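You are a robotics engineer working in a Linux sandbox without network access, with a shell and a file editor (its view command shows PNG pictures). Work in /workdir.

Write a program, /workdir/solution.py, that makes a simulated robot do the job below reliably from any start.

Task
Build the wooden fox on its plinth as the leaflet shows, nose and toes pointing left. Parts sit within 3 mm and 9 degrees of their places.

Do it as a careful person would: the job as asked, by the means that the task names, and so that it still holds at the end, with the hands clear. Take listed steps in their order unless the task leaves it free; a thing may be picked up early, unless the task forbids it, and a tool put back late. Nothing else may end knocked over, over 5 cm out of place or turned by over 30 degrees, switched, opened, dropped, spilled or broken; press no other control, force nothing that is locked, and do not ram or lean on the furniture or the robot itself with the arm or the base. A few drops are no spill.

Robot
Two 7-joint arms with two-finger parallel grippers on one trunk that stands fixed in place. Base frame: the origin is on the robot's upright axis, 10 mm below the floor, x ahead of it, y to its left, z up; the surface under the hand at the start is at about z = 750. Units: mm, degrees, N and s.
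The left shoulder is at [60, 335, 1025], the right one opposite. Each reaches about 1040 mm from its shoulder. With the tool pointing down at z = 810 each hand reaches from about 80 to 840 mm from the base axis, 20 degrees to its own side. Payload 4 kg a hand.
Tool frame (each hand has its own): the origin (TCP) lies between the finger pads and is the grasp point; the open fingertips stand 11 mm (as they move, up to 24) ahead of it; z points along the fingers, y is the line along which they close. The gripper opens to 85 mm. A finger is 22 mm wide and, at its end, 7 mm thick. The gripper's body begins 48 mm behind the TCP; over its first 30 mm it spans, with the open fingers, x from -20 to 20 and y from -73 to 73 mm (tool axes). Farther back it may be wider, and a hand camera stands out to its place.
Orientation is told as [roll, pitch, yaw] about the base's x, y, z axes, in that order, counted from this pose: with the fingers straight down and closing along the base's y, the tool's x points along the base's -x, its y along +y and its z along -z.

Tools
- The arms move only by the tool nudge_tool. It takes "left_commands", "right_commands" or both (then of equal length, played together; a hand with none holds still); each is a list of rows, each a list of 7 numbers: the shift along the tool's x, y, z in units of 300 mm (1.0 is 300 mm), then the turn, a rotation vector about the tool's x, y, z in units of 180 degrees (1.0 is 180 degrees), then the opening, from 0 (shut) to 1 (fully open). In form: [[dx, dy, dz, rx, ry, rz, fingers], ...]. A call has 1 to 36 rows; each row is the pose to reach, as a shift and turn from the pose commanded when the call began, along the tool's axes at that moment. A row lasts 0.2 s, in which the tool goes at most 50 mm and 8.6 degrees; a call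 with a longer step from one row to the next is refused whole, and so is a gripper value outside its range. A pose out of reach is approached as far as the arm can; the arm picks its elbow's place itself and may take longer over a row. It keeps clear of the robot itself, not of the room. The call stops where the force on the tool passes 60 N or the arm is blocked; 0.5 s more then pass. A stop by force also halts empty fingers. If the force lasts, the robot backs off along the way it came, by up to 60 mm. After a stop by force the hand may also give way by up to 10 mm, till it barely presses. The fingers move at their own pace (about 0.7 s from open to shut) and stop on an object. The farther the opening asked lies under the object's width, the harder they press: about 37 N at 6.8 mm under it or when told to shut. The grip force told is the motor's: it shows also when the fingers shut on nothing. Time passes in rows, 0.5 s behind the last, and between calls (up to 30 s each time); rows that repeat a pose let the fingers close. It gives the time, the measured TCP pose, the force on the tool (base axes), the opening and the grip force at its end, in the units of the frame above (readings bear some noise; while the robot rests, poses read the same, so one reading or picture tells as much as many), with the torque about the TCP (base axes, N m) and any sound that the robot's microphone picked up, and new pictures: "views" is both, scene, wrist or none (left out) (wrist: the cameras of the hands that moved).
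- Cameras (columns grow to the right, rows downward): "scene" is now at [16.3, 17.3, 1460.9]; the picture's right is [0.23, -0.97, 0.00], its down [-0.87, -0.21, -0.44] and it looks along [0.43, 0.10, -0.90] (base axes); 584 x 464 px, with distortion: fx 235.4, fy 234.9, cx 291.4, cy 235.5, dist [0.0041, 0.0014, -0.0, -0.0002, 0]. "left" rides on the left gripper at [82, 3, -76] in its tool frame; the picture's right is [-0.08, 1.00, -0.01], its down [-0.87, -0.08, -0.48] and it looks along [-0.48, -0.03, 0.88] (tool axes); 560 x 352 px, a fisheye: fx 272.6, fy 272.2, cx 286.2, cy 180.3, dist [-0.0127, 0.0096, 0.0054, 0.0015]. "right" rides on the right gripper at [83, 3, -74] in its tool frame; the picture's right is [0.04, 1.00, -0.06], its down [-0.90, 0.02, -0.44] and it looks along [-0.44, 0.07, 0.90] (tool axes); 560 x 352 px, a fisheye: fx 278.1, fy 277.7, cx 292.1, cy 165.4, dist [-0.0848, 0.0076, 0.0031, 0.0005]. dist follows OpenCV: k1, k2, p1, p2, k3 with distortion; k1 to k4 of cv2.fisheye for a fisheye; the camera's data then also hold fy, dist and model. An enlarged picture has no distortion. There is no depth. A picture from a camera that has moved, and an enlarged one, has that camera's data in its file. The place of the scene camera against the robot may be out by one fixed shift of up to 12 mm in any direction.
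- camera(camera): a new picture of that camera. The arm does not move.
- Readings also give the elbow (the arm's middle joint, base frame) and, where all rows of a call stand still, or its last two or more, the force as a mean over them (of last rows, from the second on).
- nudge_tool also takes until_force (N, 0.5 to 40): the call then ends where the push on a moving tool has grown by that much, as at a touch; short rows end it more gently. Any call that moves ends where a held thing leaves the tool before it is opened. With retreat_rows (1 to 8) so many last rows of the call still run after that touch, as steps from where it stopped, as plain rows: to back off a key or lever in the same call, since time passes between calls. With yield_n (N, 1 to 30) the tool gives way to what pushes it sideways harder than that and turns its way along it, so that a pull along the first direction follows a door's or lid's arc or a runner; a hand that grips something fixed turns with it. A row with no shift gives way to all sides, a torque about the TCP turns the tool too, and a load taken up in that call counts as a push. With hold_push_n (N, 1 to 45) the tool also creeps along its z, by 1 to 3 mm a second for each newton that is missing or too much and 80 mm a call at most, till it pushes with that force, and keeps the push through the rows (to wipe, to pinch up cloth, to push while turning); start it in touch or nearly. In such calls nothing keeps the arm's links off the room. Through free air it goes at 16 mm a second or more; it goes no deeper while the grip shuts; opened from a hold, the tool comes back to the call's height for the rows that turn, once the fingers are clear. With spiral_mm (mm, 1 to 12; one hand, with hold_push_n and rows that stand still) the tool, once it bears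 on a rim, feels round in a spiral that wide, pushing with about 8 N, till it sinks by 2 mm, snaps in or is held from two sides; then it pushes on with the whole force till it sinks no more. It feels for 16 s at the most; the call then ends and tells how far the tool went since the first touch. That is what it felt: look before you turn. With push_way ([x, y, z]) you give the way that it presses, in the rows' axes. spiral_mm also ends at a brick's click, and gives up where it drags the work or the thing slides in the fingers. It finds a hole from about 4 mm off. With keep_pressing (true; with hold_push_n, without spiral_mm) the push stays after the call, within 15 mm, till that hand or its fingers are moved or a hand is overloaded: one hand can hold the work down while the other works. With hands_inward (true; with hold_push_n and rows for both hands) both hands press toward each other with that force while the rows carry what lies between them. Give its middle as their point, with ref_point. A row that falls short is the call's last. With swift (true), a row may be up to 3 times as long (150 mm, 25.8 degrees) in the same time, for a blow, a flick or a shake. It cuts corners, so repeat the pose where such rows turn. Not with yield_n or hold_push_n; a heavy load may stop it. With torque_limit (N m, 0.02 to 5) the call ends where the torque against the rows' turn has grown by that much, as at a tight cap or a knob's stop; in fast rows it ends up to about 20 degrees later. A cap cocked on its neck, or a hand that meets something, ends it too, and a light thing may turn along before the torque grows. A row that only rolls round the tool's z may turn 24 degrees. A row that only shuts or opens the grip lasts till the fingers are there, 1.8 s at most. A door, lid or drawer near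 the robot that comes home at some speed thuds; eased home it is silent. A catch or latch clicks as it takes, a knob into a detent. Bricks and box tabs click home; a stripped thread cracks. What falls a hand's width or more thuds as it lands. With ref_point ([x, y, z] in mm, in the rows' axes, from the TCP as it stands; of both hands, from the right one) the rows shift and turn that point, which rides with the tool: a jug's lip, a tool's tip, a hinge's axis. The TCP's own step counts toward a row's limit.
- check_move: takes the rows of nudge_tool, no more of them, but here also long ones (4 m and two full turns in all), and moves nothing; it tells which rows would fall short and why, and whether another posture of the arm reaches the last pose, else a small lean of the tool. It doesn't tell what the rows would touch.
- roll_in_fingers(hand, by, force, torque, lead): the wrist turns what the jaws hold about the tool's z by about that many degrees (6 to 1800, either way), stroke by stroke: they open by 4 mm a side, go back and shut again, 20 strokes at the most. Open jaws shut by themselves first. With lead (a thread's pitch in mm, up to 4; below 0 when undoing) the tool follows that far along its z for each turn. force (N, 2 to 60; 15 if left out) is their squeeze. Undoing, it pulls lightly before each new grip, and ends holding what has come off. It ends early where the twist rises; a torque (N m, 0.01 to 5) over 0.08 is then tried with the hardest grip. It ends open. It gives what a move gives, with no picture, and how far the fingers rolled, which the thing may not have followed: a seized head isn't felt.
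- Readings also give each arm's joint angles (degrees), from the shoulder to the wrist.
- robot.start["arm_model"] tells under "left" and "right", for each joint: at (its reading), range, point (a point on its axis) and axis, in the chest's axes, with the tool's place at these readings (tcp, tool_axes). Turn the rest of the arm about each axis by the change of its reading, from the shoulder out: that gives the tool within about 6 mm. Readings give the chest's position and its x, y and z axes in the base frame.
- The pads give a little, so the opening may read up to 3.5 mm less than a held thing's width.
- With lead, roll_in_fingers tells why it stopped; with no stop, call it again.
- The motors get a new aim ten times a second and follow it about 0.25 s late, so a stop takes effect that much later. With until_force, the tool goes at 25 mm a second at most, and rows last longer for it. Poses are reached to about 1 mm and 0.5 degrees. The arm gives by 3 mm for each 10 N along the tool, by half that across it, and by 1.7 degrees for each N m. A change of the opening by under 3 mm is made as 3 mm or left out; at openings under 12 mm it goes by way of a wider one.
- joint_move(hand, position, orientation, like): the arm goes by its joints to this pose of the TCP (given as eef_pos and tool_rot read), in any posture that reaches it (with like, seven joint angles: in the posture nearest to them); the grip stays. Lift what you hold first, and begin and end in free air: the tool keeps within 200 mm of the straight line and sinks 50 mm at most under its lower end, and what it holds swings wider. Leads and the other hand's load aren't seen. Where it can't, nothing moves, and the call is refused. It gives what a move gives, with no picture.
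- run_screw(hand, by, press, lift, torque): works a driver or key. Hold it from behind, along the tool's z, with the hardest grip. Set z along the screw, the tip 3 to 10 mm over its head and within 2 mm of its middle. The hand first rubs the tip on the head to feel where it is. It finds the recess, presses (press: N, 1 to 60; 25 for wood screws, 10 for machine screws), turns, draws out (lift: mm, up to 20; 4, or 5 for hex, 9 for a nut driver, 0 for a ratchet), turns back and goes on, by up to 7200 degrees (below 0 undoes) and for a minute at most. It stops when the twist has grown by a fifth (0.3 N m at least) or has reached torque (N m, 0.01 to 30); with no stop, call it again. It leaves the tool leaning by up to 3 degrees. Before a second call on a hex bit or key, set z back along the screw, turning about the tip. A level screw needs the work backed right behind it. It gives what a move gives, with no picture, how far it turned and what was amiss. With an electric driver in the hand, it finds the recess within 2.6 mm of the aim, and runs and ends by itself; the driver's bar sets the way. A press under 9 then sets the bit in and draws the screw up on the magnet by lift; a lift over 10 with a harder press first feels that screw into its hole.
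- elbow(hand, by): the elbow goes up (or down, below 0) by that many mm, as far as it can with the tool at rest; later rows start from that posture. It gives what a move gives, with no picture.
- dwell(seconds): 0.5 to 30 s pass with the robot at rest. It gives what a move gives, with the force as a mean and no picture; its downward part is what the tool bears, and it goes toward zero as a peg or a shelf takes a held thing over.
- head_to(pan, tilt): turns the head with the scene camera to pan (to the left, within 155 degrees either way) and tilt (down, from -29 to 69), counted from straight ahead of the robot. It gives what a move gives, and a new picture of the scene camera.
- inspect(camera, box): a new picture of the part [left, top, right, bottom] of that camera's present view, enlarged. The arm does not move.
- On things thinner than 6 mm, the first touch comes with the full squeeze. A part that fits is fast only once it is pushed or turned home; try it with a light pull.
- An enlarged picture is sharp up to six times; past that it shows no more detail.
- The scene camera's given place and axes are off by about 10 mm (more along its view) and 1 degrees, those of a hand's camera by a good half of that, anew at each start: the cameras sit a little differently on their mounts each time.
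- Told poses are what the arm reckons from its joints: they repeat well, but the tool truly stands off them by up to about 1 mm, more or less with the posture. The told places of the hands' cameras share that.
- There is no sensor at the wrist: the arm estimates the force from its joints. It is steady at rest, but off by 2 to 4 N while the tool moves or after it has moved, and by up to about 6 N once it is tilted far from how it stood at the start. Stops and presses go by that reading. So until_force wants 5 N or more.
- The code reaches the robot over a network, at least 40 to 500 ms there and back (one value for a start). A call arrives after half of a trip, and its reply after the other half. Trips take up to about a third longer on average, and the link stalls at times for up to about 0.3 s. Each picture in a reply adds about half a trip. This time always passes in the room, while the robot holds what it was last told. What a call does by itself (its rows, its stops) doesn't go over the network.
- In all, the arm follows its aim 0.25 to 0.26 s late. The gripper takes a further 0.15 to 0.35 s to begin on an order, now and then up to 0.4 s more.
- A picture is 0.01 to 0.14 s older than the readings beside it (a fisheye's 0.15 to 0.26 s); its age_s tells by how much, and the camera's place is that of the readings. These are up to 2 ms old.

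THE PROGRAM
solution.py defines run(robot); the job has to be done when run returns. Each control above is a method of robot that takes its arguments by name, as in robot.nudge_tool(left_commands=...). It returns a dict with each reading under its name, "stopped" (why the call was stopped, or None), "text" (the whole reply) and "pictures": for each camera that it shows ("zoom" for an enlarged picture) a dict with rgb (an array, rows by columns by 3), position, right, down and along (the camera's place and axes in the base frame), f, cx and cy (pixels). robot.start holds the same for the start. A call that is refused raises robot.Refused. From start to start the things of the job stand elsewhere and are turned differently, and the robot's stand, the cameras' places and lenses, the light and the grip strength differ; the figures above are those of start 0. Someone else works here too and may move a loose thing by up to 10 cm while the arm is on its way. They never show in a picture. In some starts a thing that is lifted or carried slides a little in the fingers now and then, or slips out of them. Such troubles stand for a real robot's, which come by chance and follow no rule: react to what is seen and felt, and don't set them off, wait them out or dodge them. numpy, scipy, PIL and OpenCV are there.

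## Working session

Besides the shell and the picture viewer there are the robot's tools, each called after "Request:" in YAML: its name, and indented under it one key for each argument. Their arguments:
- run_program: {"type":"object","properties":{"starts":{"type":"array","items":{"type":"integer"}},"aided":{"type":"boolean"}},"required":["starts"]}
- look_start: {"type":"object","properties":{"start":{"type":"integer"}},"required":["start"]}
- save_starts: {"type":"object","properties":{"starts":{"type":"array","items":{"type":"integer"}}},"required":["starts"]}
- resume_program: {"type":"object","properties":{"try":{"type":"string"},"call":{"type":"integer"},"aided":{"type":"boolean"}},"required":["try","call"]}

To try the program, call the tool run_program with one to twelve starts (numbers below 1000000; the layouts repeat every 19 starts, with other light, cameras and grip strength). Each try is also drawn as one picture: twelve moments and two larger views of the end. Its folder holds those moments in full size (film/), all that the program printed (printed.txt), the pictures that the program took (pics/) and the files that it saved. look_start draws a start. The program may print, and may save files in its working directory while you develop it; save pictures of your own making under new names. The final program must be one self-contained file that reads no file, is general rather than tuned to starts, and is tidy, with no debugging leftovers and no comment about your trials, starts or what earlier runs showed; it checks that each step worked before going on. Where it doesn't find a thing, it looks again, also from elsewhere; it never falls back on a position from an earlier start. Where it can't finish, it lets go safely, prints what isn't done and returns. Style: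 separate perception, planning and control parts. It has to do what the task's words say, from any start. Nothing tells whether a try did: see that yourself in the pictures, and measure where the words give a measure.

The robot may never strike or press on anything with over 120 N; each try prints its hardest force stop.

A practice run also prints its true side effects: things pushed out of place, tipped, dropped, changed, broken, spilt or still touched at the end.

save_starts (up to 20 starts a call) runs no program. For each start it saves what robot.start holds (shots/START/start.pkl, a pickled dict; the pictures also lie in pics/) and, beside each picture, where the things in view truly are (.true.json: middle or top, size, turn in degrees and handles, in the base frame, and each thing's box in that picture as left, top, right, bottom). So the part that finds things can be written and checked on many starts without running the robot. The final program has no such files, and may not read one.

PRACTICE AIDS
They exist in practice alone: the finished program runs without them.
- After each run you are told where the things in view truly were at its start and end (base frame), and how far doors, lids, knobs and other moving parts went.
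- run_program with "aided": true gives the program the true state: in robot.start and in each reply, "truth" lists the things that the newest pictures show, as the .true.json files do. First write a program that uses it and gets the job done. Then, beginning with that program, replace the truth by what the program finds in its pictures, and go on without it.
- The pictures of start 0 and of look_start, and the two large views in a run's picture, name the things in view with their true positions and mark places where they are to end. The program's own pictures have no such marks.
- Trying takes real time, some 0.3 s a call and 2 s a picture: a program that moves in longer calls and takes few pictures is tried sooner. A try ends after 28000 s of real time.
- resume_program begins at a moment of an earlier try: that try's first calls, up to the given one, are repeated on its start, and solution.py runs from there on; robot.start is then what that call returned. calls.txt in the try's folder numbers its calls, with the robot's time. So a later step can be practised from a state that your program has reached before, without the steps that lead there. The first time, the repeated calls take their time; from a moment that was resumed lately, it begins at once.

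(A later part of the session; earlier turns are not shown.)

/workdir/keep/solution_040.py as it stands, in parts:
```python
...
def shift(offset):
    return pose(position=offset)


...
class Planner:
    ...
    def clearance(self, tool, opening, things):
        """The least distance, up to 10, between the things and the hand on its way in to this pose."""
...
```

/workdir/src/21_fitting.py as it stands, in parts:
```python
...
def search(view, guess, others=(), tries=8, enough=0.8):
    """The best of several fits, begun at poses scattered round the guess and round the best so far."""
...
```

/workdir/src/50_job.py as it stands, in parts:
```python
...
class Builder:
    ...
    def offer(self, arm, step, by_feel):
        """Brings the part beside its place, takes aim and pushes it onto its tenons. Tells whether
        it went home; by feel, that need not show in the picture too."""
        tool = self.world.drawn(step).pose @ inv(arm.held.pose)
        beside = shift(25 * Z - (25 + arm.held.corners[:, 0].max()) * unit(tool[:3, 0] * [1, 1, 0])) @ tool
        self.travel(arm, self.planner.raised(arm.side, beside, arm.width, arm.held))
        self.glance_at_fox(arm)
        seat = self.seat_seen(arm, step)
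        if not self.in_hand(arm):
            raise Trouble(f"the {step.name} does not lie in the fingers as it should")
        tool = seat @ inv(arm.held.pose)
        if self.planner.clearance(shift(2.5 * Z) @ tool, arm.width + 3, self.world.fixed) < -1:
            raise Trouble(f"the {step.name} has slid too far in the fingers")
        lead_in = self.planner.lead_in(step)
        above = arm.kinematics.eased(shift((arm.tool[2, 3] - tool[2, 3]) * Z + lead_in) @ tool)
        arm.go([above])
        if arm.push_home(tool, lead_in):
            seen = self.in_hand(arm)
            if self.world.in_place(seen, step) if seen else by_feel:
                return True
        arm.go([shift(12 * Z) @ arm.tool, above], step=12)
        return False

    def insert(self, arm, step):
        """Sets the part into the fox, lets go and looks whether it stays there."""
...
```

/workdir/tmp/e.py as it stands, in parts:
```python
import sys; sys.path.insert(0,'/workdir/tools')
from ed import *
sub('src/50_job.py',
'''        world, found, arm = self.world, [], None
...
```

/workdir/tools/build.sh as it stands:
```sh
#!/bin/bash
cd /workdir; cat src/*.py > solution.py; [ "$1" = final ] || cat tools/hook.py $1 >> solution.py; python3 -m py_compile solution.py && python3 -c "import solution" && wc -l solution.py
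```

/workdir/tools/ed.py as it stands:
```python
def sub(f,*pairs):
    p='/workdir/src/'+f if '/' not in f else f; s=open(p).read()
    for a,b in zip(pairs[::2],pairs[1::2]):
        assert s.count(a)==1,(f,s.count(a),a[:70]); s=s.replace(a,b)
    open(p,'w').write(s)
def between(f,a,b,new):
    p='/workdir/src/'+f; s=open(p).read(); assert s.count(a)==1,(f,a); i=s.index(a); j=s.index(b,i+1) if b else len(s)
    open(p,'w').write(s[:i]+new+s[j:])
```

```bash
cd /workdir && cp keep/solution_040.py solution.py; grep -E "TROUBLE|PUSH F|ROCK" runs/041_start980006/out.txt | cut -c1-200; awk '/STEP neck/{f=1} /STEP head/{f=0} f' runs/041_start980006/out.txt | grep -v elbow | cut -c1-220 | head -90
```

```text
[156 146 #100] TROUBLE the right arm did not get through: stopped in row 6 (right hand): the held thing left the tool; the commanded pose is now the measured one
[550 505 #381] TROUBLE the foreleg under it is not seen in its place
[610 552 #415] TROUBLE the left arm did not get through: stopped in row 5 (left hand): the held thing left the tool; the commanded pose is now the measured one
[792 758 #529]  ROCK [0.64 0.49 8.36] [0.4, 0.6, 12.0]
[795 774 #530]  ROCK [0.74 0.39 8.36] [-0.3, 1.0, 12.8]
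[795 774 #530]  PUSH False [0.52 0.35 3.36] [-0.3, 1.0, 12.8] lead [-0.45 3.97 0. ]
[808 808 #539]  ROCK [ 0.54 -0.17 8.41] [-2.1, -0.4, 12.1]
[811 824 #540]  ROCK [0.34 0.03 8.31] [0.4, -0.3, 11.4]
[811 824 #540]  PUSH False [0.24 0.14 3.31] [0.4, -0.3, 11.4] lead [-0.45 3.97 0. ]
[824 860 #549]  ROCK [0.91 0.04 8.55] [-1.6, -0.8, 13.1]
[827 876 #550]  ROCK [ 0.61 -0.06 8.55] [-0.8, 2.1, 12.7]
[827 876 #550]  PUSH False [ 0.61 -0.11 3.55] [-0.8, 2.1, 12.7] lead [-0.45 3.97 0. ]
[829 880 #551] TROUBLE the neck does not go home
[745 697 #499] STEP neck (-10, 0)
[745 697 #499]  plan ('left', 'neck@[476.2 235.6 756.6] yaw 86.2 tilt 0.1 m0.84 p0.96 s1.00', ([-3., 0., 25., 0., 0., 0.]), (37.9), 52, None)
[758 704 #508]  parts left neck@[476.3 235.5 756.6] yaw 85.9 tilt 0.2 m0.81 p0.99 s1.00
[758 705 #508]  plan ('left', 'neck@[476.3 235.5 756.6] yaw 85.9 tilt 0.2 m0.81 p0.99 s1.00', ([-3., 0., 25., 0., 0., 0.]), (37.9), 52, None)
[763 708 #512]  locate neck@[476. 235.6 756.8] yaw 85.9 tilt 0.1 m0.92 p0.99 s1.00 miss [ 0. 0.27 0.22 0.01 -0.03 0.02]
[766 709 #513]  feel [-0.65 -0.11 -0.17] F [2.3, -0.3, 0.5] q [ 4 39 -13 110 15 33 67]
[768 712 #514]  fingers 0 37.7 37.3 F [0.8, 0.2, -0.4]
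[782 734 #523]  locate plinth@[564.7 -1.2 756.9] yaw -84.7 tilt 0.0 m0.62 p0.98 s0.66 miss [-1.2 0.52 0. 0.03 0.02 0.09]
[782 734 #523]  locate back@[569.5 -45. 858.6] yaw -84.2 tilt 0.4 m0.80 p0.99 s0.59 miss [-0.32 0.14 0.08 0.49 -0.04 0.41]
[782 736 #524]  locate chest@[565.2 -1.2 832.8] yaw -84.4 tilt 0.0 m0.92 p0.99 s0.70 miss [-0.59 -0.07 0.18 0.03 0.04 0.55]
[782 737 #525]  locate neck@[568. -35. 896.7] yaw -84.9 tilt 0.1 m0.84 p1.00 s1.00 miss [-0.81 0.3 5.96 0.08 -0.17 -0.28]
[788 743 #528]  feel [0.54 0.89 8.36] F [-0.6, 0.8, 12.9] q [ 51 51 40 68 -32 72 -107]
[792 758 #529]  ROCK [0.64 0.49 8.36] [0.4, 0.6, 12.0]
[795 774 #530]  ROCK [0.74 0.39 8.36] [-0.3, 1.0, 12.8]
[795 774 #530]  PUSH False [0.52 0.35 3.36] [-0.3, 1.0, 12.8] lead [-0.45 3.97 0. ]
[799 782 #533]  locate plinth@[564.9 -1.3 756.5] yaw -84.8 tilt 0.1 m0.63 p0.99 s0.63 miss [-1.06 0.75 -0.31 0.03 0.06 -0.05]
[799 783 #533]  locate back@[569.6 -45.3 859. ] yaw -84.7 tilt 0.2 m0.79 p0.99 s0.58 miss [-0.05 0.27 0.39 0.22 0. -0.02]
[799 784 #534]  locate chest@[565.5 -1.6 832.9] yaw -84.5 tilt 0.1 m0.92 p0.99 s0.69 miss [ 0.43 0.22 0.11 0.01 0.03 -0.04]
[799 785 #535]  locate neck@[567.4 -36. 893.5] yaw -84.2 tilt 0.1 m0.85 p1.00 s1.00 miss [ 0.22 0.25 0.06 0.01 0.02 -0.05]
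[805 793 #538]  feel [ 0.44 -0.17 8.41] F [-2.2, 0.5, 12.2] q [ 51 51 40 67 -32 73 -107]
[808 808 #539]  ROCK [ 0.54 -0.17 8.41] [-2.1, -0.4, 12.1]
[811 824 #540]  ROCK [0.34 0.03 8.31] [0.4, -0.3, 11.4]
[811 824 #540]  PUSH False [0.24 0.14 3.31] [0.4, -0.3, 11.4] lead [-0.45 3.97 0. ]
[815 832 #543]  locate plinth@[564.9 -1.6 756.7] yaw -84.7 tilt 0.1 m0.70 p0.99 s0.63 miss [-0.74 0.68 -0.19 0.05 0.08 0.04]
[815 832 #543]  locate back@[569.6 -45.7 859. ] yaw -84.5 tilt 0.2 m0.76 p0.99 s0.58 miss [0.36 0.21 0.47 0.24 0.11 0.11]
[815 834 #544]  locate chest@[565.5 -2.1 833.1] yaw -84.5 tilt 0.1 m0.92 p0.99 s0.69 miss [ 0.49 -0.03 0.16 0.02 0.05 -0.06]
[815 835 #545]  locate neck@[567.9 -35.9 893.8] yaw -84.8 tilt 0.1 m0.85 p1.00 s1.00 miss [ 0.25 0.12 0.09 0.01 0.05 -0.02]
[821 843 #548]  feel [0.81 0.24 8.55] F [-0.5, -0.9, 14.2] q [ 51 51 41 67 -32 73 -107]
[824 860 #549]  ROCK [0.91 0.04 8.55] [-1.6, -0.8, 13.1]
[827 876 #550]  ROCK [ 0.61 -0.06 8.55] [-0.8, 2.1, 12.7]
[827 876 #550]  PUSH False [ 0.61 -0.11 3.55] [-0.8, 2.1, 12.7] lead [-0.45 3.97 0. ]
[829 880 #551] TROUBLE the neck does not go home
[829 880 #551] STEP neck (-10, 0)
[841 893 #561]  locate neck@[475.8 235.7 781.4] yaw 85.8 tilt 0.3 m0.79 p0.96 s1.00 miss [-0.21 -0.07 -0.45 -0.05 0.01 -0.01]
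[844 898 #562]  feel STOP [-0.14 0.51 5.46] F [2.1, -1.8, 2.2] q [ 10 38 -4 110 4 32 77]
[846 901 #563]  fingers 51.7 51.1 0.1 F [2.2, -1.8, 1.3]
[847 901 #564] REVIEW
[854 906 #567]  locate plinth@[563.7 -2.4 757. ] yaw -84.7 tilt 0.1 m0.61 p0.98 s1.00 miss [-0.09 -0.54 0.11 0.01 0.05 0.06]
[854 907 #567]  locate None miss None
[858 910 #569]  locate back@[569.9 -47.4 860.7] yaw -84.7 tilt 9.8 m0.59 p0.99 s0.96 miss [ 2.05 0.37 2.17 9.85 0.72 -0.1 ]
[861 912 #571]  locate back@[569.2 -47.1 858.7] yaw -84.8 tilt 0.2 m0.79 p1.00 s0.89 miss [ 1.71 -0.29 0.09 0.16 0.14 -0.15]
[861 912 #571]  BUILT back [ 0.73 0.9 0.7 0.11 0.16 -0.02]
[861 913 #571]  plan ('left', 'neck@[475.9 236.1 760.8] yaw 85.8 tilt 0.3 m0.00 p0.00 s0.00', ([-3., 0., 25., 0., 0., 0.]), (37.9), 52, None)
[869 917 #574]  parts left neck@[475.9 237.1 756.5] yaw 85.9 tilt 0.1 m0.78 p0.99 s1.00
[869 918 #574]  plan ('left', 'neck@[475.9 237.1 756.5] yaw 85.9 tilt 0.1 m0.78 p0.99 s1.00', ([-3., 0., 25., 0., 0., 0.]), (37.9), 52, None)
[872 920 #576]  locate neck@[476.1 237.1 756.7] yaw 85.9 tilt 0.1 m0.93 p0.99 s1.00 miss [ 0.05 -0.14 0.25 -0.02 -0.03 -0.07]
[875 921 #577]  feel [-0.08 -0.35 -0.32] F [2.5, -0.9, 0.8] q [ 10 38 -4 110 4 32 77]
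[876 923 #578]  fingers 0 37.7 37.8 F [2.2, -1.0, 1.0]
[889 942 #586]  locate plinth@[564.4 -1.7 756.7] yaw -84.8 tilt 0.0 m0.58 p0.98 s0.67 miss [-0.66 0.24 -0.16 0.01 0.03 -0.03]
[889 942 #586]  locate back@[569.4 -46.1 858.8] yaw -84.8 tilt 0.4 m0.74 p1.00 s0.59 miss [-0.94 0.26 0.12 0.33 -0.11 0.02]
[889 944 #587]  locate chest@[565.5 -2. 832.9] yaw -84.8 tilt 0.2 m0.93 p0.99 s0.70 miss [-0.09 0.04 -0.15 0.01 0.02 -0.27]
[889 945 #588]  locate neck@[567.7 -34.7 890.9] yaw -84.7 tilt 0.1 m0.83 p1.00 s1.00 miss [ 0.05 -0.35 0.02 0. 0.13 -0.03]
[895 953 #591]  feel [ 0.22 -0.18 4.77] F [-0.8, -1.6, 7.6] q [ 35 47 6 66 -4 67 -124]
[896 956 #592]  PUSH True [ 0.24 0.04 -0.23] [0.4, -2.7, 2.3] lead [-0.43 3.98 0. ]
[896 957 #593]  locate neck@[565.3 8.8 857.8] yaw -84.7 tilt 0.1 m0.84 p1.00 s0.95 miss [-0.18 0.14 -0.17 -0.02 -0.22 -0.02]
[898 960 #594]  fingers 44.7 44.4 0.0 F [-0.1, -1.6, 1.1]
[899 961 #596]  locate neck@[565.2 8.8 858. ] yaw -84.7 tilt 0.1 m0.93 p1.00 s0.97 miss [ 0.01 -0.04 0.17 -0.01 -0. 0. ]
[899 961 #596]  BUILT neck [-0.48 1.96 0.01 -0.03 -0.09 0.06]
```

```bash
cd /workdir && cat > tmp/slide.py <<'E'
import glob,re,numpy as np,collections
rows=[]
for f in sorted(glob.glob('/workdir/runs/0[234]*/out.txt')):
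    z=0;name=None;hold=False
    for l in open(f):
        m=re.search(r'STEP (\w+)',l)
        if m: name=m[1]; z=0; hold=False
        m=re.search(r'fingers ([\d.]+) ([\d.]+) ([\d.]+)',l)
        if m: hold=float(m[3])>4; z=0
        m=re.search(r'locate (\w+)@\[\s*\S+\s+\S+\s+(\S+)\s*\].*miss \[(.*)\]',l)
        if m and hold and m[1]==name and name in('neck','chest','haunch','head','back','tip'): z+=float(m[3].split()[2])
        m=re.search(r'PUSH (\w+) \[(.*?)\]',l)
        if m and name in('neck','chest','haunch','head','back','tip'): rows.append((name,round(z,1),m[1],float(m[2].split()[2]),f.split('/')[-2]))
        if 'slid too far' in l: rows.append((name,round(z,1),'SLID',0,f.split('/')[-2]))
print(len(rows))
for n in ('back','tip'):
    z=[r[1] for r in rows if r[0]==n]; print(n,np.percentile(z,[1,10,50,90,99]))
for r in rows:
    if r[2]!='True' or r[1]>1.2: print(r)
E
python3 tmp/slide.py
```

```text
479
back [-4.566 -0.5   -0.1    0.3    0.833]
tip [-3.175 -0.5   -0.1    0.2    0.525]
('haunch', -0.1, 'False', 5.33, '020_start18')
('neck', 3.7, 'True', 1.31, '020_start18')
('haunch', 6.2, 'True', 1.65, '020_start4')
('chest', 3.7, 'True', 0.04, '020_start4')
('tip', -1.7, 'False', 2.12, '021_start2015')
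('haunch', 5.2, 'True', -0.23, '021_start2019')
('haunch', 4.8, 'True', 0.47, '021_start2021')
('haunch', 3.7, 'True', -0.14, '021_start2022')
('chest', 4.6, 'True', 1.29, '021_start2022')
('neck', -0.2, 'False', 3.52, '022_start2020')
('neck', 1.7, 'True', 0.64, '022_start2020')
('chest', 4.1, 'True', 0.45, '022_start700019')
('neck', 5.3, 'False', 3.17, '022_start700019')
('neck', 5.1, 'False', 2.73, '022_start700019')
('neck', 5.2, 'False', 3.05, '022_start700019')
('haunch', 6.8, 'True', 0.45, '022_start700020')
('haunch', -0.1, 'False', -3.53, '030_start810000')
('haunch', 3.6, 'True', -0.15, '030_start810000')
('back', 1.4, 'True', 0.6, '031_start820006')
('back', -0.1, 'False', 7.35, '031_start820007')
('neck', 5.5, 'True', 1.63, '031_start820011')
('haunch', 4.4, 'True', -0.2, '031_start820018')
('back', -0.2, 'False', 5.92, '035_start940010')
('back', 0.7, 'False', 2.97, '035_start940013')
('chest', 4.2, 'True', 0.14, '036_start950002')
('chest', 3.3, 'True', 0.26, '036_start950017')
('neck', 6.0, 'False', 3.36, '041_start980006')
('neck', 6.0, 'False', 3.31, '041_start980006')
('neck', 6.1, 'False', 3.55, '041_start980006')
```

```bash
cd /workdir && python3 - <<'E'
import sys; sys.path.insert(0,'/workdir/tools')
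from ed import *
sub('50_job.py','self.planner.clearance(shift(2.5 * Z) @ tool, arm.width + 3','self.planner.clearance(shift(Z) @ tool, arm.width + 3')
E
tools/build.sh final && grep -c "dev hook" solution.py; awk 'length>120' solution.py; cp solution.py keep/solution_042.py; diff keep/solution_040.py solution.py
```

```text
2087 solution.py
0
1999c1999
<         if self.planner.clearance(shift(2.5 * Z) @ tool, arm.width + 3, self.world.fixed) < -1:
---
>         if self.planner.clearance(shift(Z) @ tool, arm.width + 3, self.world.fixed) < -1:
```

Request:
run_program:
  starts: [980006,980012,980013,980014,980015,980016,980017,980018,980019,980020,980021,980022]

```text
start 980006: the program ran to its end; ended at 987 s after 667 calls; force stops 0; side effects: none; picture: runs/042_start980006/film.png
truly, at the start (base frame, mm): black paw middle [401.0, -6.0, 774.0], turned 125.0 degrees; black paw middle [375.0, -144.0, 774.0], turned 25.0 degrees; black paw middle [495.0, -152.0, 774.0], turned 27.0 degrees; black paw middle [377.0, -240.0, 774.0], turned -145.0 degrees; foreleg block middle [327.0, 249.0, 776.0], turned 86.0 degrees; foreleg block middle [353.0, -8.0, 776.0], turned -120.0 degrees; thigh block middle [422.0, -392.0, 776.0], turned 120.0 degrees; thigh block middle [600.0, -424.0, 776.0], turned 116.0 degrees; chest block middle [542.0, 363.0, 771.0], turned 95.0 degrees; haunch block middle [592.0, -316.0, 774.0], turned 93.0 degrees; back block middle [621.0, 196.0, 767.0], turned 30.0 degrees; neck block middle [476.0, 233.0, 774.0], turned 86.0 degrees; fox head middle [668.0, 130.0, 776.0], turned -169.0 degrees; fox ear middle [447.0, 120.0, 774.0], turned -16.0 degrees; fox ear middle [590.0, -383.0, 774.0], turned -166.0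 degrees; tail block middle [619.0, -246.0, 782.0], turned -24.0 degrees
truly, at the end (base frame, mm): black paw middle [546.0, 2.0, 795.0], turned -85.0 degrees; black paw middle [553.0, -81.0, 795.0], turned -85.0 degrees; black paw middle [591.0, -78.0, 795.0], turned -85.0 degrees; black paw middle [583.0, 6.0, 795.0], turned -85.0 degrees; foreleg block middle [546.0, -3.0, 822.0], turned -85.0 degrees; foreleg block middle [584.0, 0.0, 822.0], turned -85.0 degrees; thigh block middle [554.0, -84.0, 822.0], turned -85.0 degrees; thigh block middle [592.0, -81.0, 822.0], turned -85.0 degrees; chest block middle [566.0, -8.0, 849.0], turned -85.0 degrees; haunch block middle [573.0, -79.0, 849.0], turned -85.0 degrees; back block middle [569.0, -46.0, 868.0], turned 95.0 degrees; neck block middle [564.0, 11.0, 875.0], turned -85.0 degrees; fox head middle [563.0, 28.0, 902.0], turned -84.0 degrees; fox ear middle [550.0, 12.0, 929.0], turned -85.0 degrees; fox ear middle [577.0, 15.0, 929.0], turned 96.0 degrees; tail block middle [575.0, -102.0, 883.0], turned -85.0 degrees
chest: the foreleg under it is not seen in its place
back: the left arm did not get through: stopped in row 5 (left hand): the held thing left the tool; the commanded pose is now the measured one
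tip: the tip is not where it was seen
The fox is built.

start 980012: the program ran to its end; ended at 1138 s after 746 calls; force stops 0; side effects: none; picture: runs/042_start980012/film.png
truly, at the start (base frame, mm): black paw middle [314.0, -90.0, 764.0], turned -86.0 degrees; black paw middle [292.0, 483.0, 746.0], turned 180.0 degrees; black paw middle [246.0, -170.0, 764.0], turned 8.0 degrees; black paw middle [266.0, -242.0, 764.0], turned 126.0 degrees; foreleg block middle [300.0, 427.0, 766.0], turned -120.0 degrees; foreleg block middle [309.0, 495.0, 757.0], turned 2.0 degrees; thigh block middle [510.0, -233.0, 766.0], turned 112.0 degrees; thigh block middle [284.0, 125.0, 766.0], turned 15.0 degrees; chest block middle [362.0, 319.0, 764.0], turned 51.0 degrees; haunch block middle [306.0, -168.0, 764.0], turned 75.0 degrees; back block middle [498.0, 311.0, 757.0], turned -41.0 degrees; neck block middle [234.0, 335.0, 764.0], turned 135.0 degrees; fox head middle [537.0, 190.0, 766.0], turned -6.0 degrees; fox ear middle [189.0, 168.0, 744.0], turned 95.0 degrees; fox ear middle [446.0, -246.0, 764.0], turned 153.0 degrees; tail block middle [455.0, -111.0, 772.0], turned 32.0 degrees
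truly, at the end (base frame, mm): black paw middle [455.0, 133.0, 784.0], turned -90.0 degrees; black paw middle [417.0, 50.0, 784.0], turned -90.0 degrees; black paw middle [417.0, 133.0, 784.0], turned -90.0 degrees; black paw middle [454.0, 50.0, 784.0], turned -90.0 degrees; foreleg block middle [455.0, 128.0, 811.0], turned -90.0 degrees; foreleg block middle [417.0, 128.0, 811.0], turned -90.0 degrees; thigh block middle [417.0, 48.0, 811.0], turned -90.0 degrees; thigh block middle [454.0, 47.0, 811.0], turned -90.0 degrees; chest block middle [436.0, 121.0, 838.0], turned -90.0 degrees; haunch block middle [436.0, 51.0, 838.0], turned -90.0 degrees; back block middle [436.0, 84.0, 856.0], turned -90.0 degrees; neck block middle [436.0, 140.0, 863.0], turned -90.0 degrees; fox head middle [436.0, 156.0, 890.0], turned -90.0 degrees; fox ear middle [422.0, 142.0, 917.0], turned 90.0 degrees; fox ear middle [449.0, 142.0, 917.0], turned -90.0 degrees; tail block middle [436.0, 28.0, 871.0], turned -89.0 degrees
The fox is built.

start 980013: the program ran to its end; ended at 1038 s after 542 calls; force stops 0; side effects: none; picture: runs/042_start980013/film.png
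truly, at the start (base frame, mm): black paw middle [429.0, 351.0, 755.0], turned 87.0 degrees; black paw middle [471.0, 82.0, 755.0], turned -45.0 degrees; black paw middle [480.0, -397.0, 755.0], turned -126.0 degrees; black paw middle [458.0, -92.0, 755.0], turned 159.0 degrees; foreleg block middle [433.0, -17.0, 757.0], turned -52.0 degrees; foreleg block middle [520.0, 375.0, 757.0], turned -124.0 degrees; thigh block middle [675.0, -334.0, 757.0], turned -61.0 degrees; thigh block middle [468.0, -29.0, 757.0], turned -92.0 degrees; chest block middle [503.0, 291.0, 755.0], turned 45.0 degrees; haunch block middle [737.0, 129.0, 755.0], turned -14.0 degrees; back block middle [716.0, -35.0, 749.0], turned 129.0 degrees; neck block middle [615.0, -193.0, 755.0], turned -33.0 degrees; fox head middle [570.0, -314.0, 757.0], turned 158.0 degrees; fox ear middle [628.0, 363.0, 755.0], turned -25.0 degrees; fox ear middle [442.0, -276.0, 755.0], turned -65.0 degrees; tail block middle [452.0, 201.0, 763.0], turned -118.0 degrees
truly, at the end (base frame, mm): black paw middle [591.0, -53.0, 774.0], turned -93.0 degrees; black paw middle [625.0, -55.0, 774.0], turned -93.0 degrees; black paw middle [595.0, 23.0, 774.0], turned -94.0 degrees; black paw middle [630.0, 21.0, 774.0], turned -94.0 degrees; foreleg block middle [630.0, 16.0, 799.0], turned -94.0 degrees; foreleg block middle [595.0, 18.0, 799.0], turned -94.0 degrees; thigh block middle [591.0, -56.0, 799.0], turned -93.0 degrees; thigh block middle [625.0, -58.0, 799.0], turned -93.0 degrees; chest block middle [612.0, 11.0, 824.0], turned -94.0 degrees; haunch block middle [609.0, -54.0, 824.0], turned -93.0 degrees; back block middle [610.0, -23.0, 841.0], turned -93.0 degrees; neck block middle [614.0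, 29.0, 847.0], turned -94.0 degrees; fox head middle [615.0, 44.0, 872.0], turned -94.0 degrees; fox ear middle [627.0, 30.0, 897.0], turned -93.0 degrees; fox ear middle [602.0, 32.0, 897.0], turned 87.0 degrees; tail block middle [607.0, -75.0, 854.0], turned -94.0 degrees
ear: the ear is not where it was seen
The fox is built.

start 980014: the program ran to its end; ended at 847 s after 587 calls; force stops 0; side effects: none; picture: runs/042_start980014/film.png
truly, at the start (base frame, mm): black paw middle [522.0, -115.0, 767.0], turned -42.0 degrees; black paw middle [577.0, 123.0, 767.0], turned -8.0 degrees; black paw middle [518.0, -233.0, 767.0], turned 9.0 degrees; black paw middle [414.0, -57.0, 767.0], turned 18.0 degrees; foreleg block middle [414.0, 113.0, 769.0], turned 132.0 degrees; foreleg block middle [413.0, 373.0, 769.0], turned 92.0 degrees; thigh block middle [631.0, -282.0, 769.0], turned -31.0 degrees; thigh block middle [518.0, 146.0, 769.0], turned -35.0 degrees; chest block middle [544.0, 343.0, 767.0], turned -63.0 degrees; haunch block middle [640.0, 362.0, 767.0], turned -166.0 degrees; back block middle [730.0, 188.0, 760.0], turned -116.0 degrees; neck block middle [613.0, 429.0, 758.0], turned 5.0 degrees; fox head middle [509.0, -304.0, 769.0], turned 112.0 degrees; fox ear middle [453.0, 319.0, 767.0], turned 177.0 degrees; fox ear middle [437.0, -324.0, 767.0], turned -75.0 degrees; tail block middle [572.0, -177.0, 774.0], turned -145.0 degrees
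truly, at the end (base frame, mm): black paw middle [575.0, 58.0, 786.0], turned -94.0 degrees; black paw middle [570.0, -18.0, 786.0], turned -94.0 degrees; black paw middle [610.0, 56.0, 786.0], turned -94.0 degrees; black paw middle [604.0, -21.0, 786.0], turned -94.0 degrees; foreleg block middle [575.0, 54.0, 811.0], turned -94.0 degrees; foreleg block middle [610.0, 51.0, 811.0], turned -94.0 degrees; thigh block middle [570.0, -21.0, 811.0], turned -94.0 degrees; thigh block middle [604.0, -23.0, 811.0], turned -94.0 degrees; chest block middle [592.0, 46.0, 835.0], turned -94.0 degrees; haunch block middle [588.0, -19.0, 835.0], turned -94.0 degrees; back block middle [590.0, 12.0, 852.0], turned -94.0 degrees; neck block middle [594.0, 64.0, 858.0], turned -94.0 degrees; fox head middle [595.0, 79.0, 883.0], turned -95.0 degrees; fox ear middle [607.0, 65.0, 908.0], turned -94.0 degrees; fox ear middle [582.0, 67.0, 908.0], turned 86.0 degrees; tail block middle [586.0, -39.0, 866.0], turned -94.0 degrees
The fox is built.

start 980015: the program ran to its end; ended at 785 s after 522 calls; force stops 0; side effects: none; picture: runs/042_start980015/film.png
truly, at the start (base frame, mm): black paw middle [417.0, 238.0, 770.0], turned 56.0 degrees; black paw middle [581.0, 428.0, 770.0], turned -109.0 degrees; black paw middle [422.0, -272.0, 770.0], turned -24.0 degrees; black paw middle [437.0, -95.0, 770.0], turned -120.0 degrees; foreleg block middle [630.0, 479.0, 764.0], turned -15.0 degrees; foreleg block middle [572.0, 187.0, 772.0], turned 107.0 degrees; thigh block middle [478.0, -296.0, 772.0], turned -140.0 degrees; thigh block middle [556.0, -133.0, 772.0], turned 75.0 degrees; chest block middle [497.0, 171.0, 770.0], turned 122.0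 degrees; haunch block middle [608.0, -305.0, 770.0], turned -94.0 degrees; back block middle [635.0, 237.0, 763.0], turned 104.0 degrees; neck block middle [515.0, 426.0, 770.0], turned 28.0 degrees; fox head middle [741.0, 298.0, 772.0], turned 172.0 degrees; fox ear middle [514.0, 237.0, 770.0], turned 5.0 degrees; fox ear middle [527.0, -192.0, 770.0], turned 110.0 degrees; tail block middle [629.0, -126.0, 779.0], turned -86.0 degrees
truly, at the end (base frame, mm): black paw middle [631.0, 25.0, 791.0], turned -92.0 degrees; black paw middle [596.0, 112.0, 791.0], turned -93.0 degrees; black paw middle [593.0, 27.0, 791.0], turned -92.0 degrees; black paw middle [634.0, 110.0, 791.0], turned -93.0 degrees; foreleg block middle [635.0, 104.0, 819.0], turned -92.0 degrees; foreleg block middle [596.0, 106.0, 819.0], turned 88.0 degrees; thigh block middle [593.0, 24.0, 819.0], turned -92.0 degrees; thigh block middle [631.0, 23.0, 819.0], turned -93.0 degrees; chest block middle [615.0, 98.0, 846.0], turned -92.0 degrees; haunch block middle [612.0, 27.0, 846.0], turned -92.0 degrees; back block middle [614.0, 61.0, 865.0], turned 87.0 degrees; neck block middle [616.0, 118.0, 872.0], turned -92.0 degrees; fox head middle [617.0, 135.0, 900.0], turned -92.0 degrees; fox ear middle [630.0, 120.0, 927.0], turned -92.0 degrees; fox ear middle [603.0, 121.0, 927.0], turned 88.0 degrees; tail block middle [612.0, 3.0, 880.0], turned -92.0 degrees
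The fox is built.

start 980016: the program ran to its end; ended at 1077 s after 695 calls; force stops 0; side effects: none; picture: runs/042_start980016/film.png
truly, at the start (base frame, mm): black paw middle [444.0, 225.0, 760.0], turned 91.0 degrees; black paw middle [381.0, 45.0, 760.0], turned -94.0 degrees; black paw middle [362.0, 239.0, 760.0], turned 97.0 degrees; black paw middle [414.0, -51.0, 760.0], turned -142.0 degrees; foreleg block middle [425.0, 503.0, 745.0], turned -151.0 degrees; foreleg block middle [560.0, -95.0, 762.0], turned 6.0 degrees; thigh block middle [441.0, -200.0, 762.0], turned 17.0 degrees; thigh block middle [526.0, 212.0, 762.0], turned 98.0 degrees; chest block middle [658.0, 269.0, 760.0], turned -160.0 degrees; haunch block middle [482.0, 379.0, 760.0], turned 106.0 degrees; back block middle [667.0, 17.0, 754.0], turned -31.0 degrees; neck block middle [368.0, 471.0, 760.0], turned 98.0 degrees; fox head middle [682.0, -146.0, 762.0], turned -60.0 degrees; fox ear middle [423.0, 312.0, 760.0], turned 123.0 degrees; fox ear middle [577.0, -263.0, 760.0], turned -173.0 degrees; tail block middle [604.0, -106.0, 768.0], turned 26.0 degrees
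truly, at the end (base frame, mm): black paw middle [555.0, 51.0, 779.0], turned -84.0 degrees; black paw middle [581.0, 128.0, 779.0], turned -84.0 degrees; black paw middle [548.0, 125.0, 779.0], turned -84.0 degrees; black paw middle [588.0, 55.0, 779.0], turned -84.0 degrees; foreleg block middle [548.0, 121.0, 803.0], turned 96.0 degrees; foreleg block middle [581.0, 124.0, 803.0], turned 96.0 degrees; thigh block middle [556.0, 49.0, 803.0], turned -84.0 degrees; thigh block middle [589.0, 53.0, 803.0], turned -84.0 degrees; chest block middle [566.0, 117.0, 826.0], turned -84.0 degrees; haunch block middle [572.0, 54.0, 826.0], turned -84.0 degrees; back block middle [569.0, 84.0, 843.0], turned -84.0 degrees; neck block middle [564.0, 134.0, 849.0], turned -84.0 degrees; fox head middle [563.0, 148.0, 873.0], turned -84.0 degrees; fox ear middle [576.0, 137.0, 897.0], turned -84.0 degrees; fox ear middle [552.0, 134.0, 897.0], turned -84.0 degrees; tail block middle [575.0, 34.0, 856.0], turned -84.0 degrees
thigh: the paw under it is not seen in its place
The fox is built.

start 980017: the program ran to its end; ended at 1012 s after 534 calls; force stops 0; side effects: none; picture: runs/042_start980017/film.png
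truly, at the start (base frame, mm): black paw middle [412.0, 258.0, 765.0], turned -51.0 degrees; black paw middle [493.0, 290.0, 765.0], turned 63.0 degrees; black paw middle [361.0, -243.0, 765.0], turned 60.0 degrees; black paw middle [377.0, -26.0, 765.0], turned -156.0 degrees; foreleg block middle [418.0, 339.0, 767.0], turned -25.0 degrees; foreleg block middle [425.0, 217.0, 767.0], turned 148.0 degrees; thigh block middle [603.0, -279.0, 767.0], turned 49.0 degrees; thigh block middle [397.0, 75.0, 767.0], turned -95.0 degrees; chest block middle [488.0, -138.0, 765.0], turned -152.0 degrees; haunch block middle [614.0, 240.0, 765.0], turned 10.0 degrees; back block middle [628.0, 453.0, 758.0], turned 116.0 degrees; neck block middle [398.0, 478.0, 762.0], turned -136.0 degrees; fox head middle [716.0, 271.0, 767.0], turned 168.0 degrees; fox ear middle [627.0, 310.0, 765.0], turned -22.0 degrees; fox ear middle [564.0, -178.0, 765.0], turned -78.0 degrees; tail block middle [589.0, -108.0, 773.0], turned 99.0 degrees
truly, at the end (base frame, mm): black paw middle [601.0, 131.0, 786.0], turned -96.0 degrees; black paw middle [554.0, 50.0, 786.0], turned -96.0 degrees; black paw middle [563.0, 135.0, 786.0], turned -96.0 degrees; black paw middle [592.0, 46.0, 786.0], turned -96.0 degrees; foreleg block middle [562.0, 130.0, 814.0], turned 84.0 degrees; foreleg block middle [601.0, 126.0, 814.0], turned 84.0 degrees; thigh block middle [592.0, 43.0, 814.0], turned -96.0 degrees; thigh block middle [554.0, 47.0, 814.0], turned -96.0 degrees; chest block middle [581.0, 121.0, 842.0], turned -96.0 degrees; haunch block middle [574.0, 48.0, 842.0], turned -96.0 degrees; back block middle [577.0, 83.0, 861.0], turned 84.0 degrees; neck block middle [584.0, 141.0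, 868.0], turned -96.0 degrees; fox head middle [585.0, 158.0, 896.0], turned -96.0 degrees; fox ear middle [598.0, 142.0, 924.0], turned 84.0 degrees; fox ear middle [570.0, 145.0, 924.0], turned 84.0 degrees; tail block middle [572.0, 25.0, 877.0], turned -96.0 degrees
The fox is built.

start 980018: the program ran to its end; ended at 893 s after 569 calls; force stops 0; side effects: none; picture: runs/042_start980018/film.png
truly, at the start (base frame, mm): black paw middle [264.0, 127.0, 763.0], turned -82.0 degrees; black paw middle [371.0, 250.0, 763.0], turned -175.0 degrees; black paw middle [438.0, -292.0, 763.0], turned -105.0 degrees; black paw middle [319.0, -27.0, 763.0], turned 71.0 degrees; foreleg block middle [263.0, 376.0, 765.0], turned -35.0 degrees; foreleg block middle [346.0, 471.0, 765.0], turned 71.0 degrees; thigh block middle [459.0, -213.0, 765.0], turned 160.0 degrees; thigh block middle [332.0, -284.0, 765.0], turned 177.0 degrees; chest block middle [479.0, 474.0, 763.0], turned 0.0 degrees; haunch block middle [305.0, 197.0, 763.0], turned -128.0 degrees; back block middle [522.0, 269.0, 757.0], turned -55.0 degrees; neck block middle [463.0, -75.0, 763.0], turned -47.0 degrees; fox head middle [548.0, -212.0, 765.0], turned -105.0 degrees; fox ear middle [381.0, 346.0, 763.0], turned 91.0 degrees; fox ear middle [353.0, -231.0, 763.0], turned -117.0 degrees; tail block middle [318.0, 396.0, 771.0], turned 165.0 degrees
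truly, at the end (base frame, mm): black paw middle [463.0, 146.0, 782.0], turned -88.0 degrees; black paw middle [432.0, 70.0, 782.0], turned -89.0 degrees; black paw middle [466.0, 71.0, 782.0], turned -88.0 degrees; black paw middle [430.0, 145.0, 782.0], turned -88.0 degrees; foreleg block middle [430.0, 140.0, 806.0], turned 92.0 degrees; foreleg block middle [464.0, 141.0, 806.0], turned 92.0 degrees; thigh block middle [466.0, 69.0, 806.0], turned -88.0 degrees; thigh block middle [432.0, 68.0, 806.0], turned -88.0 degrees; chest block middle [447.0, 135.0, 831.0], turned -88.0 degrees; haunch block middle [449.0, 71.0, 831.0], turned -88.0 degrees; back block middle [448.0, 101.0, 847.0], turned -88.0 degrees; neck block middle [447.0, 153.0, 853.0], turned -88.0 degrees; fox head middle [446.0, 168.0, 877.0], turned -88.0 degrees; fox ear middle [459.0, 156.0, 902.0], turned 92.0 degrees; fox ear middle [434.0, 155.0, 902.0], turned -88.0 degrees; tail block middle [450.0, 51.0, 861.0], turned -88.0 degrees
paw: the left arm did not get through: stopped in row 5 (left hand): the held thing left the tool; the commanded pose is now the measured one
The fox is built.

start 980019: the program ran to its end; ended at 916 s after 619 calls; force stops 0; side effects: none; picture: runs/042_start980019/film.png
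truly, at the start (base frame, mm): black paw middle [408.0, 286.0, 755.0], turned 155.0 degrees; black paw middle [424.0, 2.0, 755.0], turned -105.0 degrees; black paw middle [428.0, 83.0, 755.0], turned 171.0 degrees; black paw middle [486.0, -463.0, 737.0], turned -89.0 degrees; foreleg block middle [580.0, 310.0, 757.0], turned -118.0 degrees; foreleg block middle [405.0, 223.0, 757.0], turned 147.0 degrees; thigh block middle [496.0, -367.0, 757.0], turned 172.0 degrees; thigh block middle [468.0, -55.0, 757.0], turned 62.0 degrees; chest block middle [532.0, 171.0, 755.0], turned 163.0 degrees; haunch block middle [676.0, 335.0, 755.0], turned 30.0 degrees; back block middle [676.0, 244.0, 749.0], turned 40.0 degrees; neck block middle [569.0, 389.0, 746.0], turned 45.0 degrees; fox head middle [581.0, -306.0, 757.0], turned -138.0 degrees; fox ear middle [383.0, 177.0, 746.0], turned 90.0 degrees; fox ear middle [638.0, -391.0, 755.0], turned 142.0 degrees; tail block middle [657.0, -226.0, 763.0], turned -178.0 degrees
truly, at the end (base frame, mm): black paw middle [599.0, 19.0, 776.0], turned -85.0 degrees; black paw middle [636.0, 22.0, 776.0], turned -85.0 degrees; black paw middle [643.0, -58.0, 776.0], turned -85.0 degrees; black paw middle [607.0, -62.0, 776.0], turned -84.0 degrees; foreleg block middle [600.0, 14.0, 802.0], turned 95.0 degrees; foreleg block middle [637.0, 17.0, 802.0], turned 95.0 degrees; thigh block middle [607.0, -65.0, 802.0], turned -85.0 degrees; thigh block middle [644.0, -61.0, 802.0], turned -85.0 degrees; chest block middle [619.0, 9.0, 828.0], turned -85.0 degrees; haunch block middle [625.0, -59.0, 828.0], turned -85.0 degrees; back block middle [622.0, -27.0, 846.0], turned 95.0 degrees; neck block middle [618.0, 28.0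, 853.0], turned -85.0 degrees; fox head middle [616.0, 44.0, 879.0], turned -85.0 degrees; fox ear middle [630.0, 32.0, 906.0], turned -85.0 degrees; fox ear middle [604.0, 29.0, 906.0], turned 95.0 degrees; tail block middle [627.0, -81.0, 861.0], turned -84.0 degrees
thigh: the right arm did not get through: stopped in row 3 (right hand): the held thing left the tool; the commanded pose is now the measured one
The fox is built.

start 980020: the program ran to its end; ended at 978 s after 560 calls; force stops 0; side effects: none; picture: runs/042_start980020/film.png
truly, at the start (base frame, mm): black paw middle [346.0, -57.0, 773.0], turned 174.0 degrees; black paw middle [355.0, 143.0, 773.0], turned 83.0 degrees; black paw middle [468.0, -150.0, 773.0], turned -28.0 degrees; black paw middle [322.0, -102.0, 773.0], turned 135.0 degrees; foreleg block middle [385.0, 366.0, 775.0], turned 68.0 degrees; foreleg block middle [334.0, 295.0, 775.0], turned -75.0 degrees; thigh block middle [566.0, -254.0, 775.0], turned -23.0 degrees; thigh block middle [320.0, 36.0, 775.0], turned 94.0 degrees; chest block middle [507.0, 398.0, 773.0], turned -150.0 degrees; haunch block middle [627.0, 67.0, 773.0], turned -56.0 degrees; back block middle [597.0, 313.0, 767.0], turned -125.0 degrees; neck block middle [542.0, -209.0, 773.0], turned -120.0 degrees; fox head middle [427.0, -297.0, 775.0], turned 155.0 degrees; fox ear middle [512.0, 276.0, 773.0], turned 79.0 degrees; fox ear middle [469.0, -348.0, 773.0], turned 110.0 degrees; tail block middle [411.0, 104.0, 780.0], turned -78.0 degrees
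truly, at the end (base frame, mm): black paw middle [531.0, 49.0, 791.0], turned -91.0 degrees; black paw middle [530.0, -26.0, 791.0], turned -91.0 degrees; black paw middle [497.0, -25.0, 791.0], turned -91.0 degrees; black paw middle [498.0, 49.0, 791.0], turned -91.0 degrees; foreleg block middle [498.0, 45.0, 815.0], turned 89.0 degrees; foreleg block middle [532.0, 44.0, 815.0], turned 89.0 degrees; thigh block middle [497.0, -28.0, 815.0], turned -91.0 degrees; thigh block middle [531.0, -28.0, 815.0], turned -91.0 degrees; chest block middle [515.0, 39.0, 839.0], turned -91.0 degrees; haunch block middle [514.0, -25.0, 839.0], turned -91.0 degrees; back block middle [515.0, 5.0, 855.0], turned 89.0 degrees; neck block middle [515.0, 56.0, 861.0], turned -91.0 degrees; fox head middle [516.0, 70.0, 886.0], turned -91.0 degrees; fox ear middle [504.0, 58.0, 910.0], turned -91.0 degrees; fox ear middle [528.0, 58.0, 910.0], turned -90.0 degrees; tail block middle [514.0, -45.0, 869.0], turned -91.0 degrees
head: the head is not where it was seen
The fox is built.

start 980021: the program ran to its end; ended at 981 s after 605 calls; force stops 0; side effects: none; picture: runs/042_start980021/film.png
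truly, at the start (base frame, mm): black paw middle [600.0, -27.0, 765.0], turned -52.0 degrees; black paw middle [663.0, 293.0, 765.0], turned -131.0 degrees; black paw middle [474.0, 180.0, 765.0], turned -162.0 degrees; black paw middle [490.0, 18.0, 765.0], turned 136.0 degrees; foreleg block middle [614.0, 383.0, 767.0], turned 27.0 degrees; foreleg block middle [441.0, 255.0, 767.0], turned -119.0 degrees; thigh block middle [669.0, -230.0, 767.0], turned -117.0 degrees; thigh block middle [466.0, -323.0, 758.0], turned -61.0 degrees; chest block middle [500.0, 494.0, 761.0], turned -84.0 degrees; haunch block middle [557.0, -188.0, 765.0], turned 90.0 degrees; back block middle [754.0, 342.0, 759.0], turned 123.0 degrees; neck block middle [643.0, 236.0, 765.0], turned 105.0 degrees; fox head middle [744.0, 235.0, 767.0], turned -35.0 degrees; fox ear middle [680.0, 335.0, 765.0], turned 75.0 degrees; fox ear middle [772.0, -221.0, 765.0], turned 49.0 degrees; tail block middle [691.0, -107.0, 772.0], turned -99.0 degrees
truly, at the end (base frame, mm): black paw middle [676.0, 146.0, 783.0], turned -87.0 degrees; black paw middle [646.0, 71.0, 783.0], turned -87.0 degrees; black paw middle [643.0, 144.0, 783.0], turned -88.0 degrees; black paw middle [680.0, 72.0, 783.0], turned -87.0 degrees; foreleg block middle [643.0, 140.0, 807.0], turned -88.0 degrees; foreleg block middle [677.0, 141.0, 807.0], turned -88.0 degrees; thigh block middle [680.0, 70.0, 807.0], turned -88.0 degrees; thigh block middle [647.0, 68.0, 807.0], turned -88.0 degrees; chest block middle [660.0, 135.0, 831.0], turned -88.0 degrees; haunch block middle [663.0, 72.0, 831.0], turned -87.0 degrees; back block middle [662.0, 102.0, 848.0], turned -87.0 degrees; neck block middle [660.0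, 152.0, 854.0], turned -88.0 degrees; fox head middle [659.0, 166.0, 878.0], turned -88.0 degrees; fox ear middle [672.0, 154.0, 902.0], turned 93.0 degrees; fox ear middle [648.0, 153.0, 902.0], turned 93.0 degrees; tail block middle [664.0, 52.0, 861.0], turned -88.0 degrees
tip: the tail has tipped
The fox is built.

start 980022: the program ran to its end; ended at 801 s after 548 calls; force stops 0; side effects: none; picture: runs/042_start980022/film.png
truly, at the start (base frame, mm): black paw middle [483.0, 142.0, 757.0], turned -128.0 degrees; black paw middle [362.0, 391.0, 757.0], turned 3.0 degrees; black paw middle [329.0, -50.0, 757.0], turned -169.0 degrees; black paw middle [464.0, -222.0, 757.0], turned -35.0 degrees; foreleg block middle [390.0, 168.0, 759.0], turned -36.0 degrees; foreleg block middle [512.0, -135.0, 759.0], turned 83.0 degrees; thigh block middle [514.0, -225.0, 759.0], turned -1.0 degrees; thigh block middle [468.0, -128.0, 759.0], turned -50.0 degrees; chest block middle [350.0, 87.0, 757.0], turned 75.0 degrees; haunch block middle [566.0, 376.0, 757.0], turned -107.0 degrees; back block middle [536.0, 233.0, 750.0], turned 55.0 degrees; neck block middle [311.0, 363.0, 757.0], turned 1.0 degrees; fox head middle [635.0, -302.0, 759.0], turned -125.0 degrees; fox ear middle [408.0, 312.0, 757.0], turned 154.0 degrees; fox ear middle [438.0, -266.0, 757.0], turned -164.0 degrees; tail block middle [560.0, -188.0, 766.0], turned -37.0 degrees
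truly, at the end (base frame, mm): black paw middle [545.0, -15.0, 778.0], turned -85.0 degrees; black paw middle [538.0, 70.0, 778.0], turned -85.0 degrees; black paw middle [500.0, 67.0, 778.0], turned -85.0 degrees; black paw middle [507.0, -18.0, 778.0], turned -85.0 degrees; foreleg block middle [539.0, 65.0, 806.0], turned 95.0 degrees; foreleg block middle [501.0, 62.0, 806.0], turned 95.0 degrees; thigh block middle [508.0, -20.0, 806.0], turned -85.0 degrees; thigh block middle [546.0, -17.0, 806.0], turned -85.0 degrees; chest block middle [521.0, 57.0, 833.0], turned -85.0 degrees; haunch block middle [527.0, -15.0, 833.0], turned -85.0 degrees; back block middle [524.0, 19.0, 852.0], turned -85.0 degrees; neck block middle [519.0, 76.0, 859.0], turned -85.0 degrees; fox head middle [518.0, 93.0, 886.0], turned -85.0 degrees; fox ear middle [506.0, 78.0, 914.0], turned 95.0 degrees; fox ear middle [533.0, 80.0, 914.0], turned 95.0 degrees; tail block middle [529.0, -38.0, 867.0], turned -85.0 degrees
The fox is built.
```

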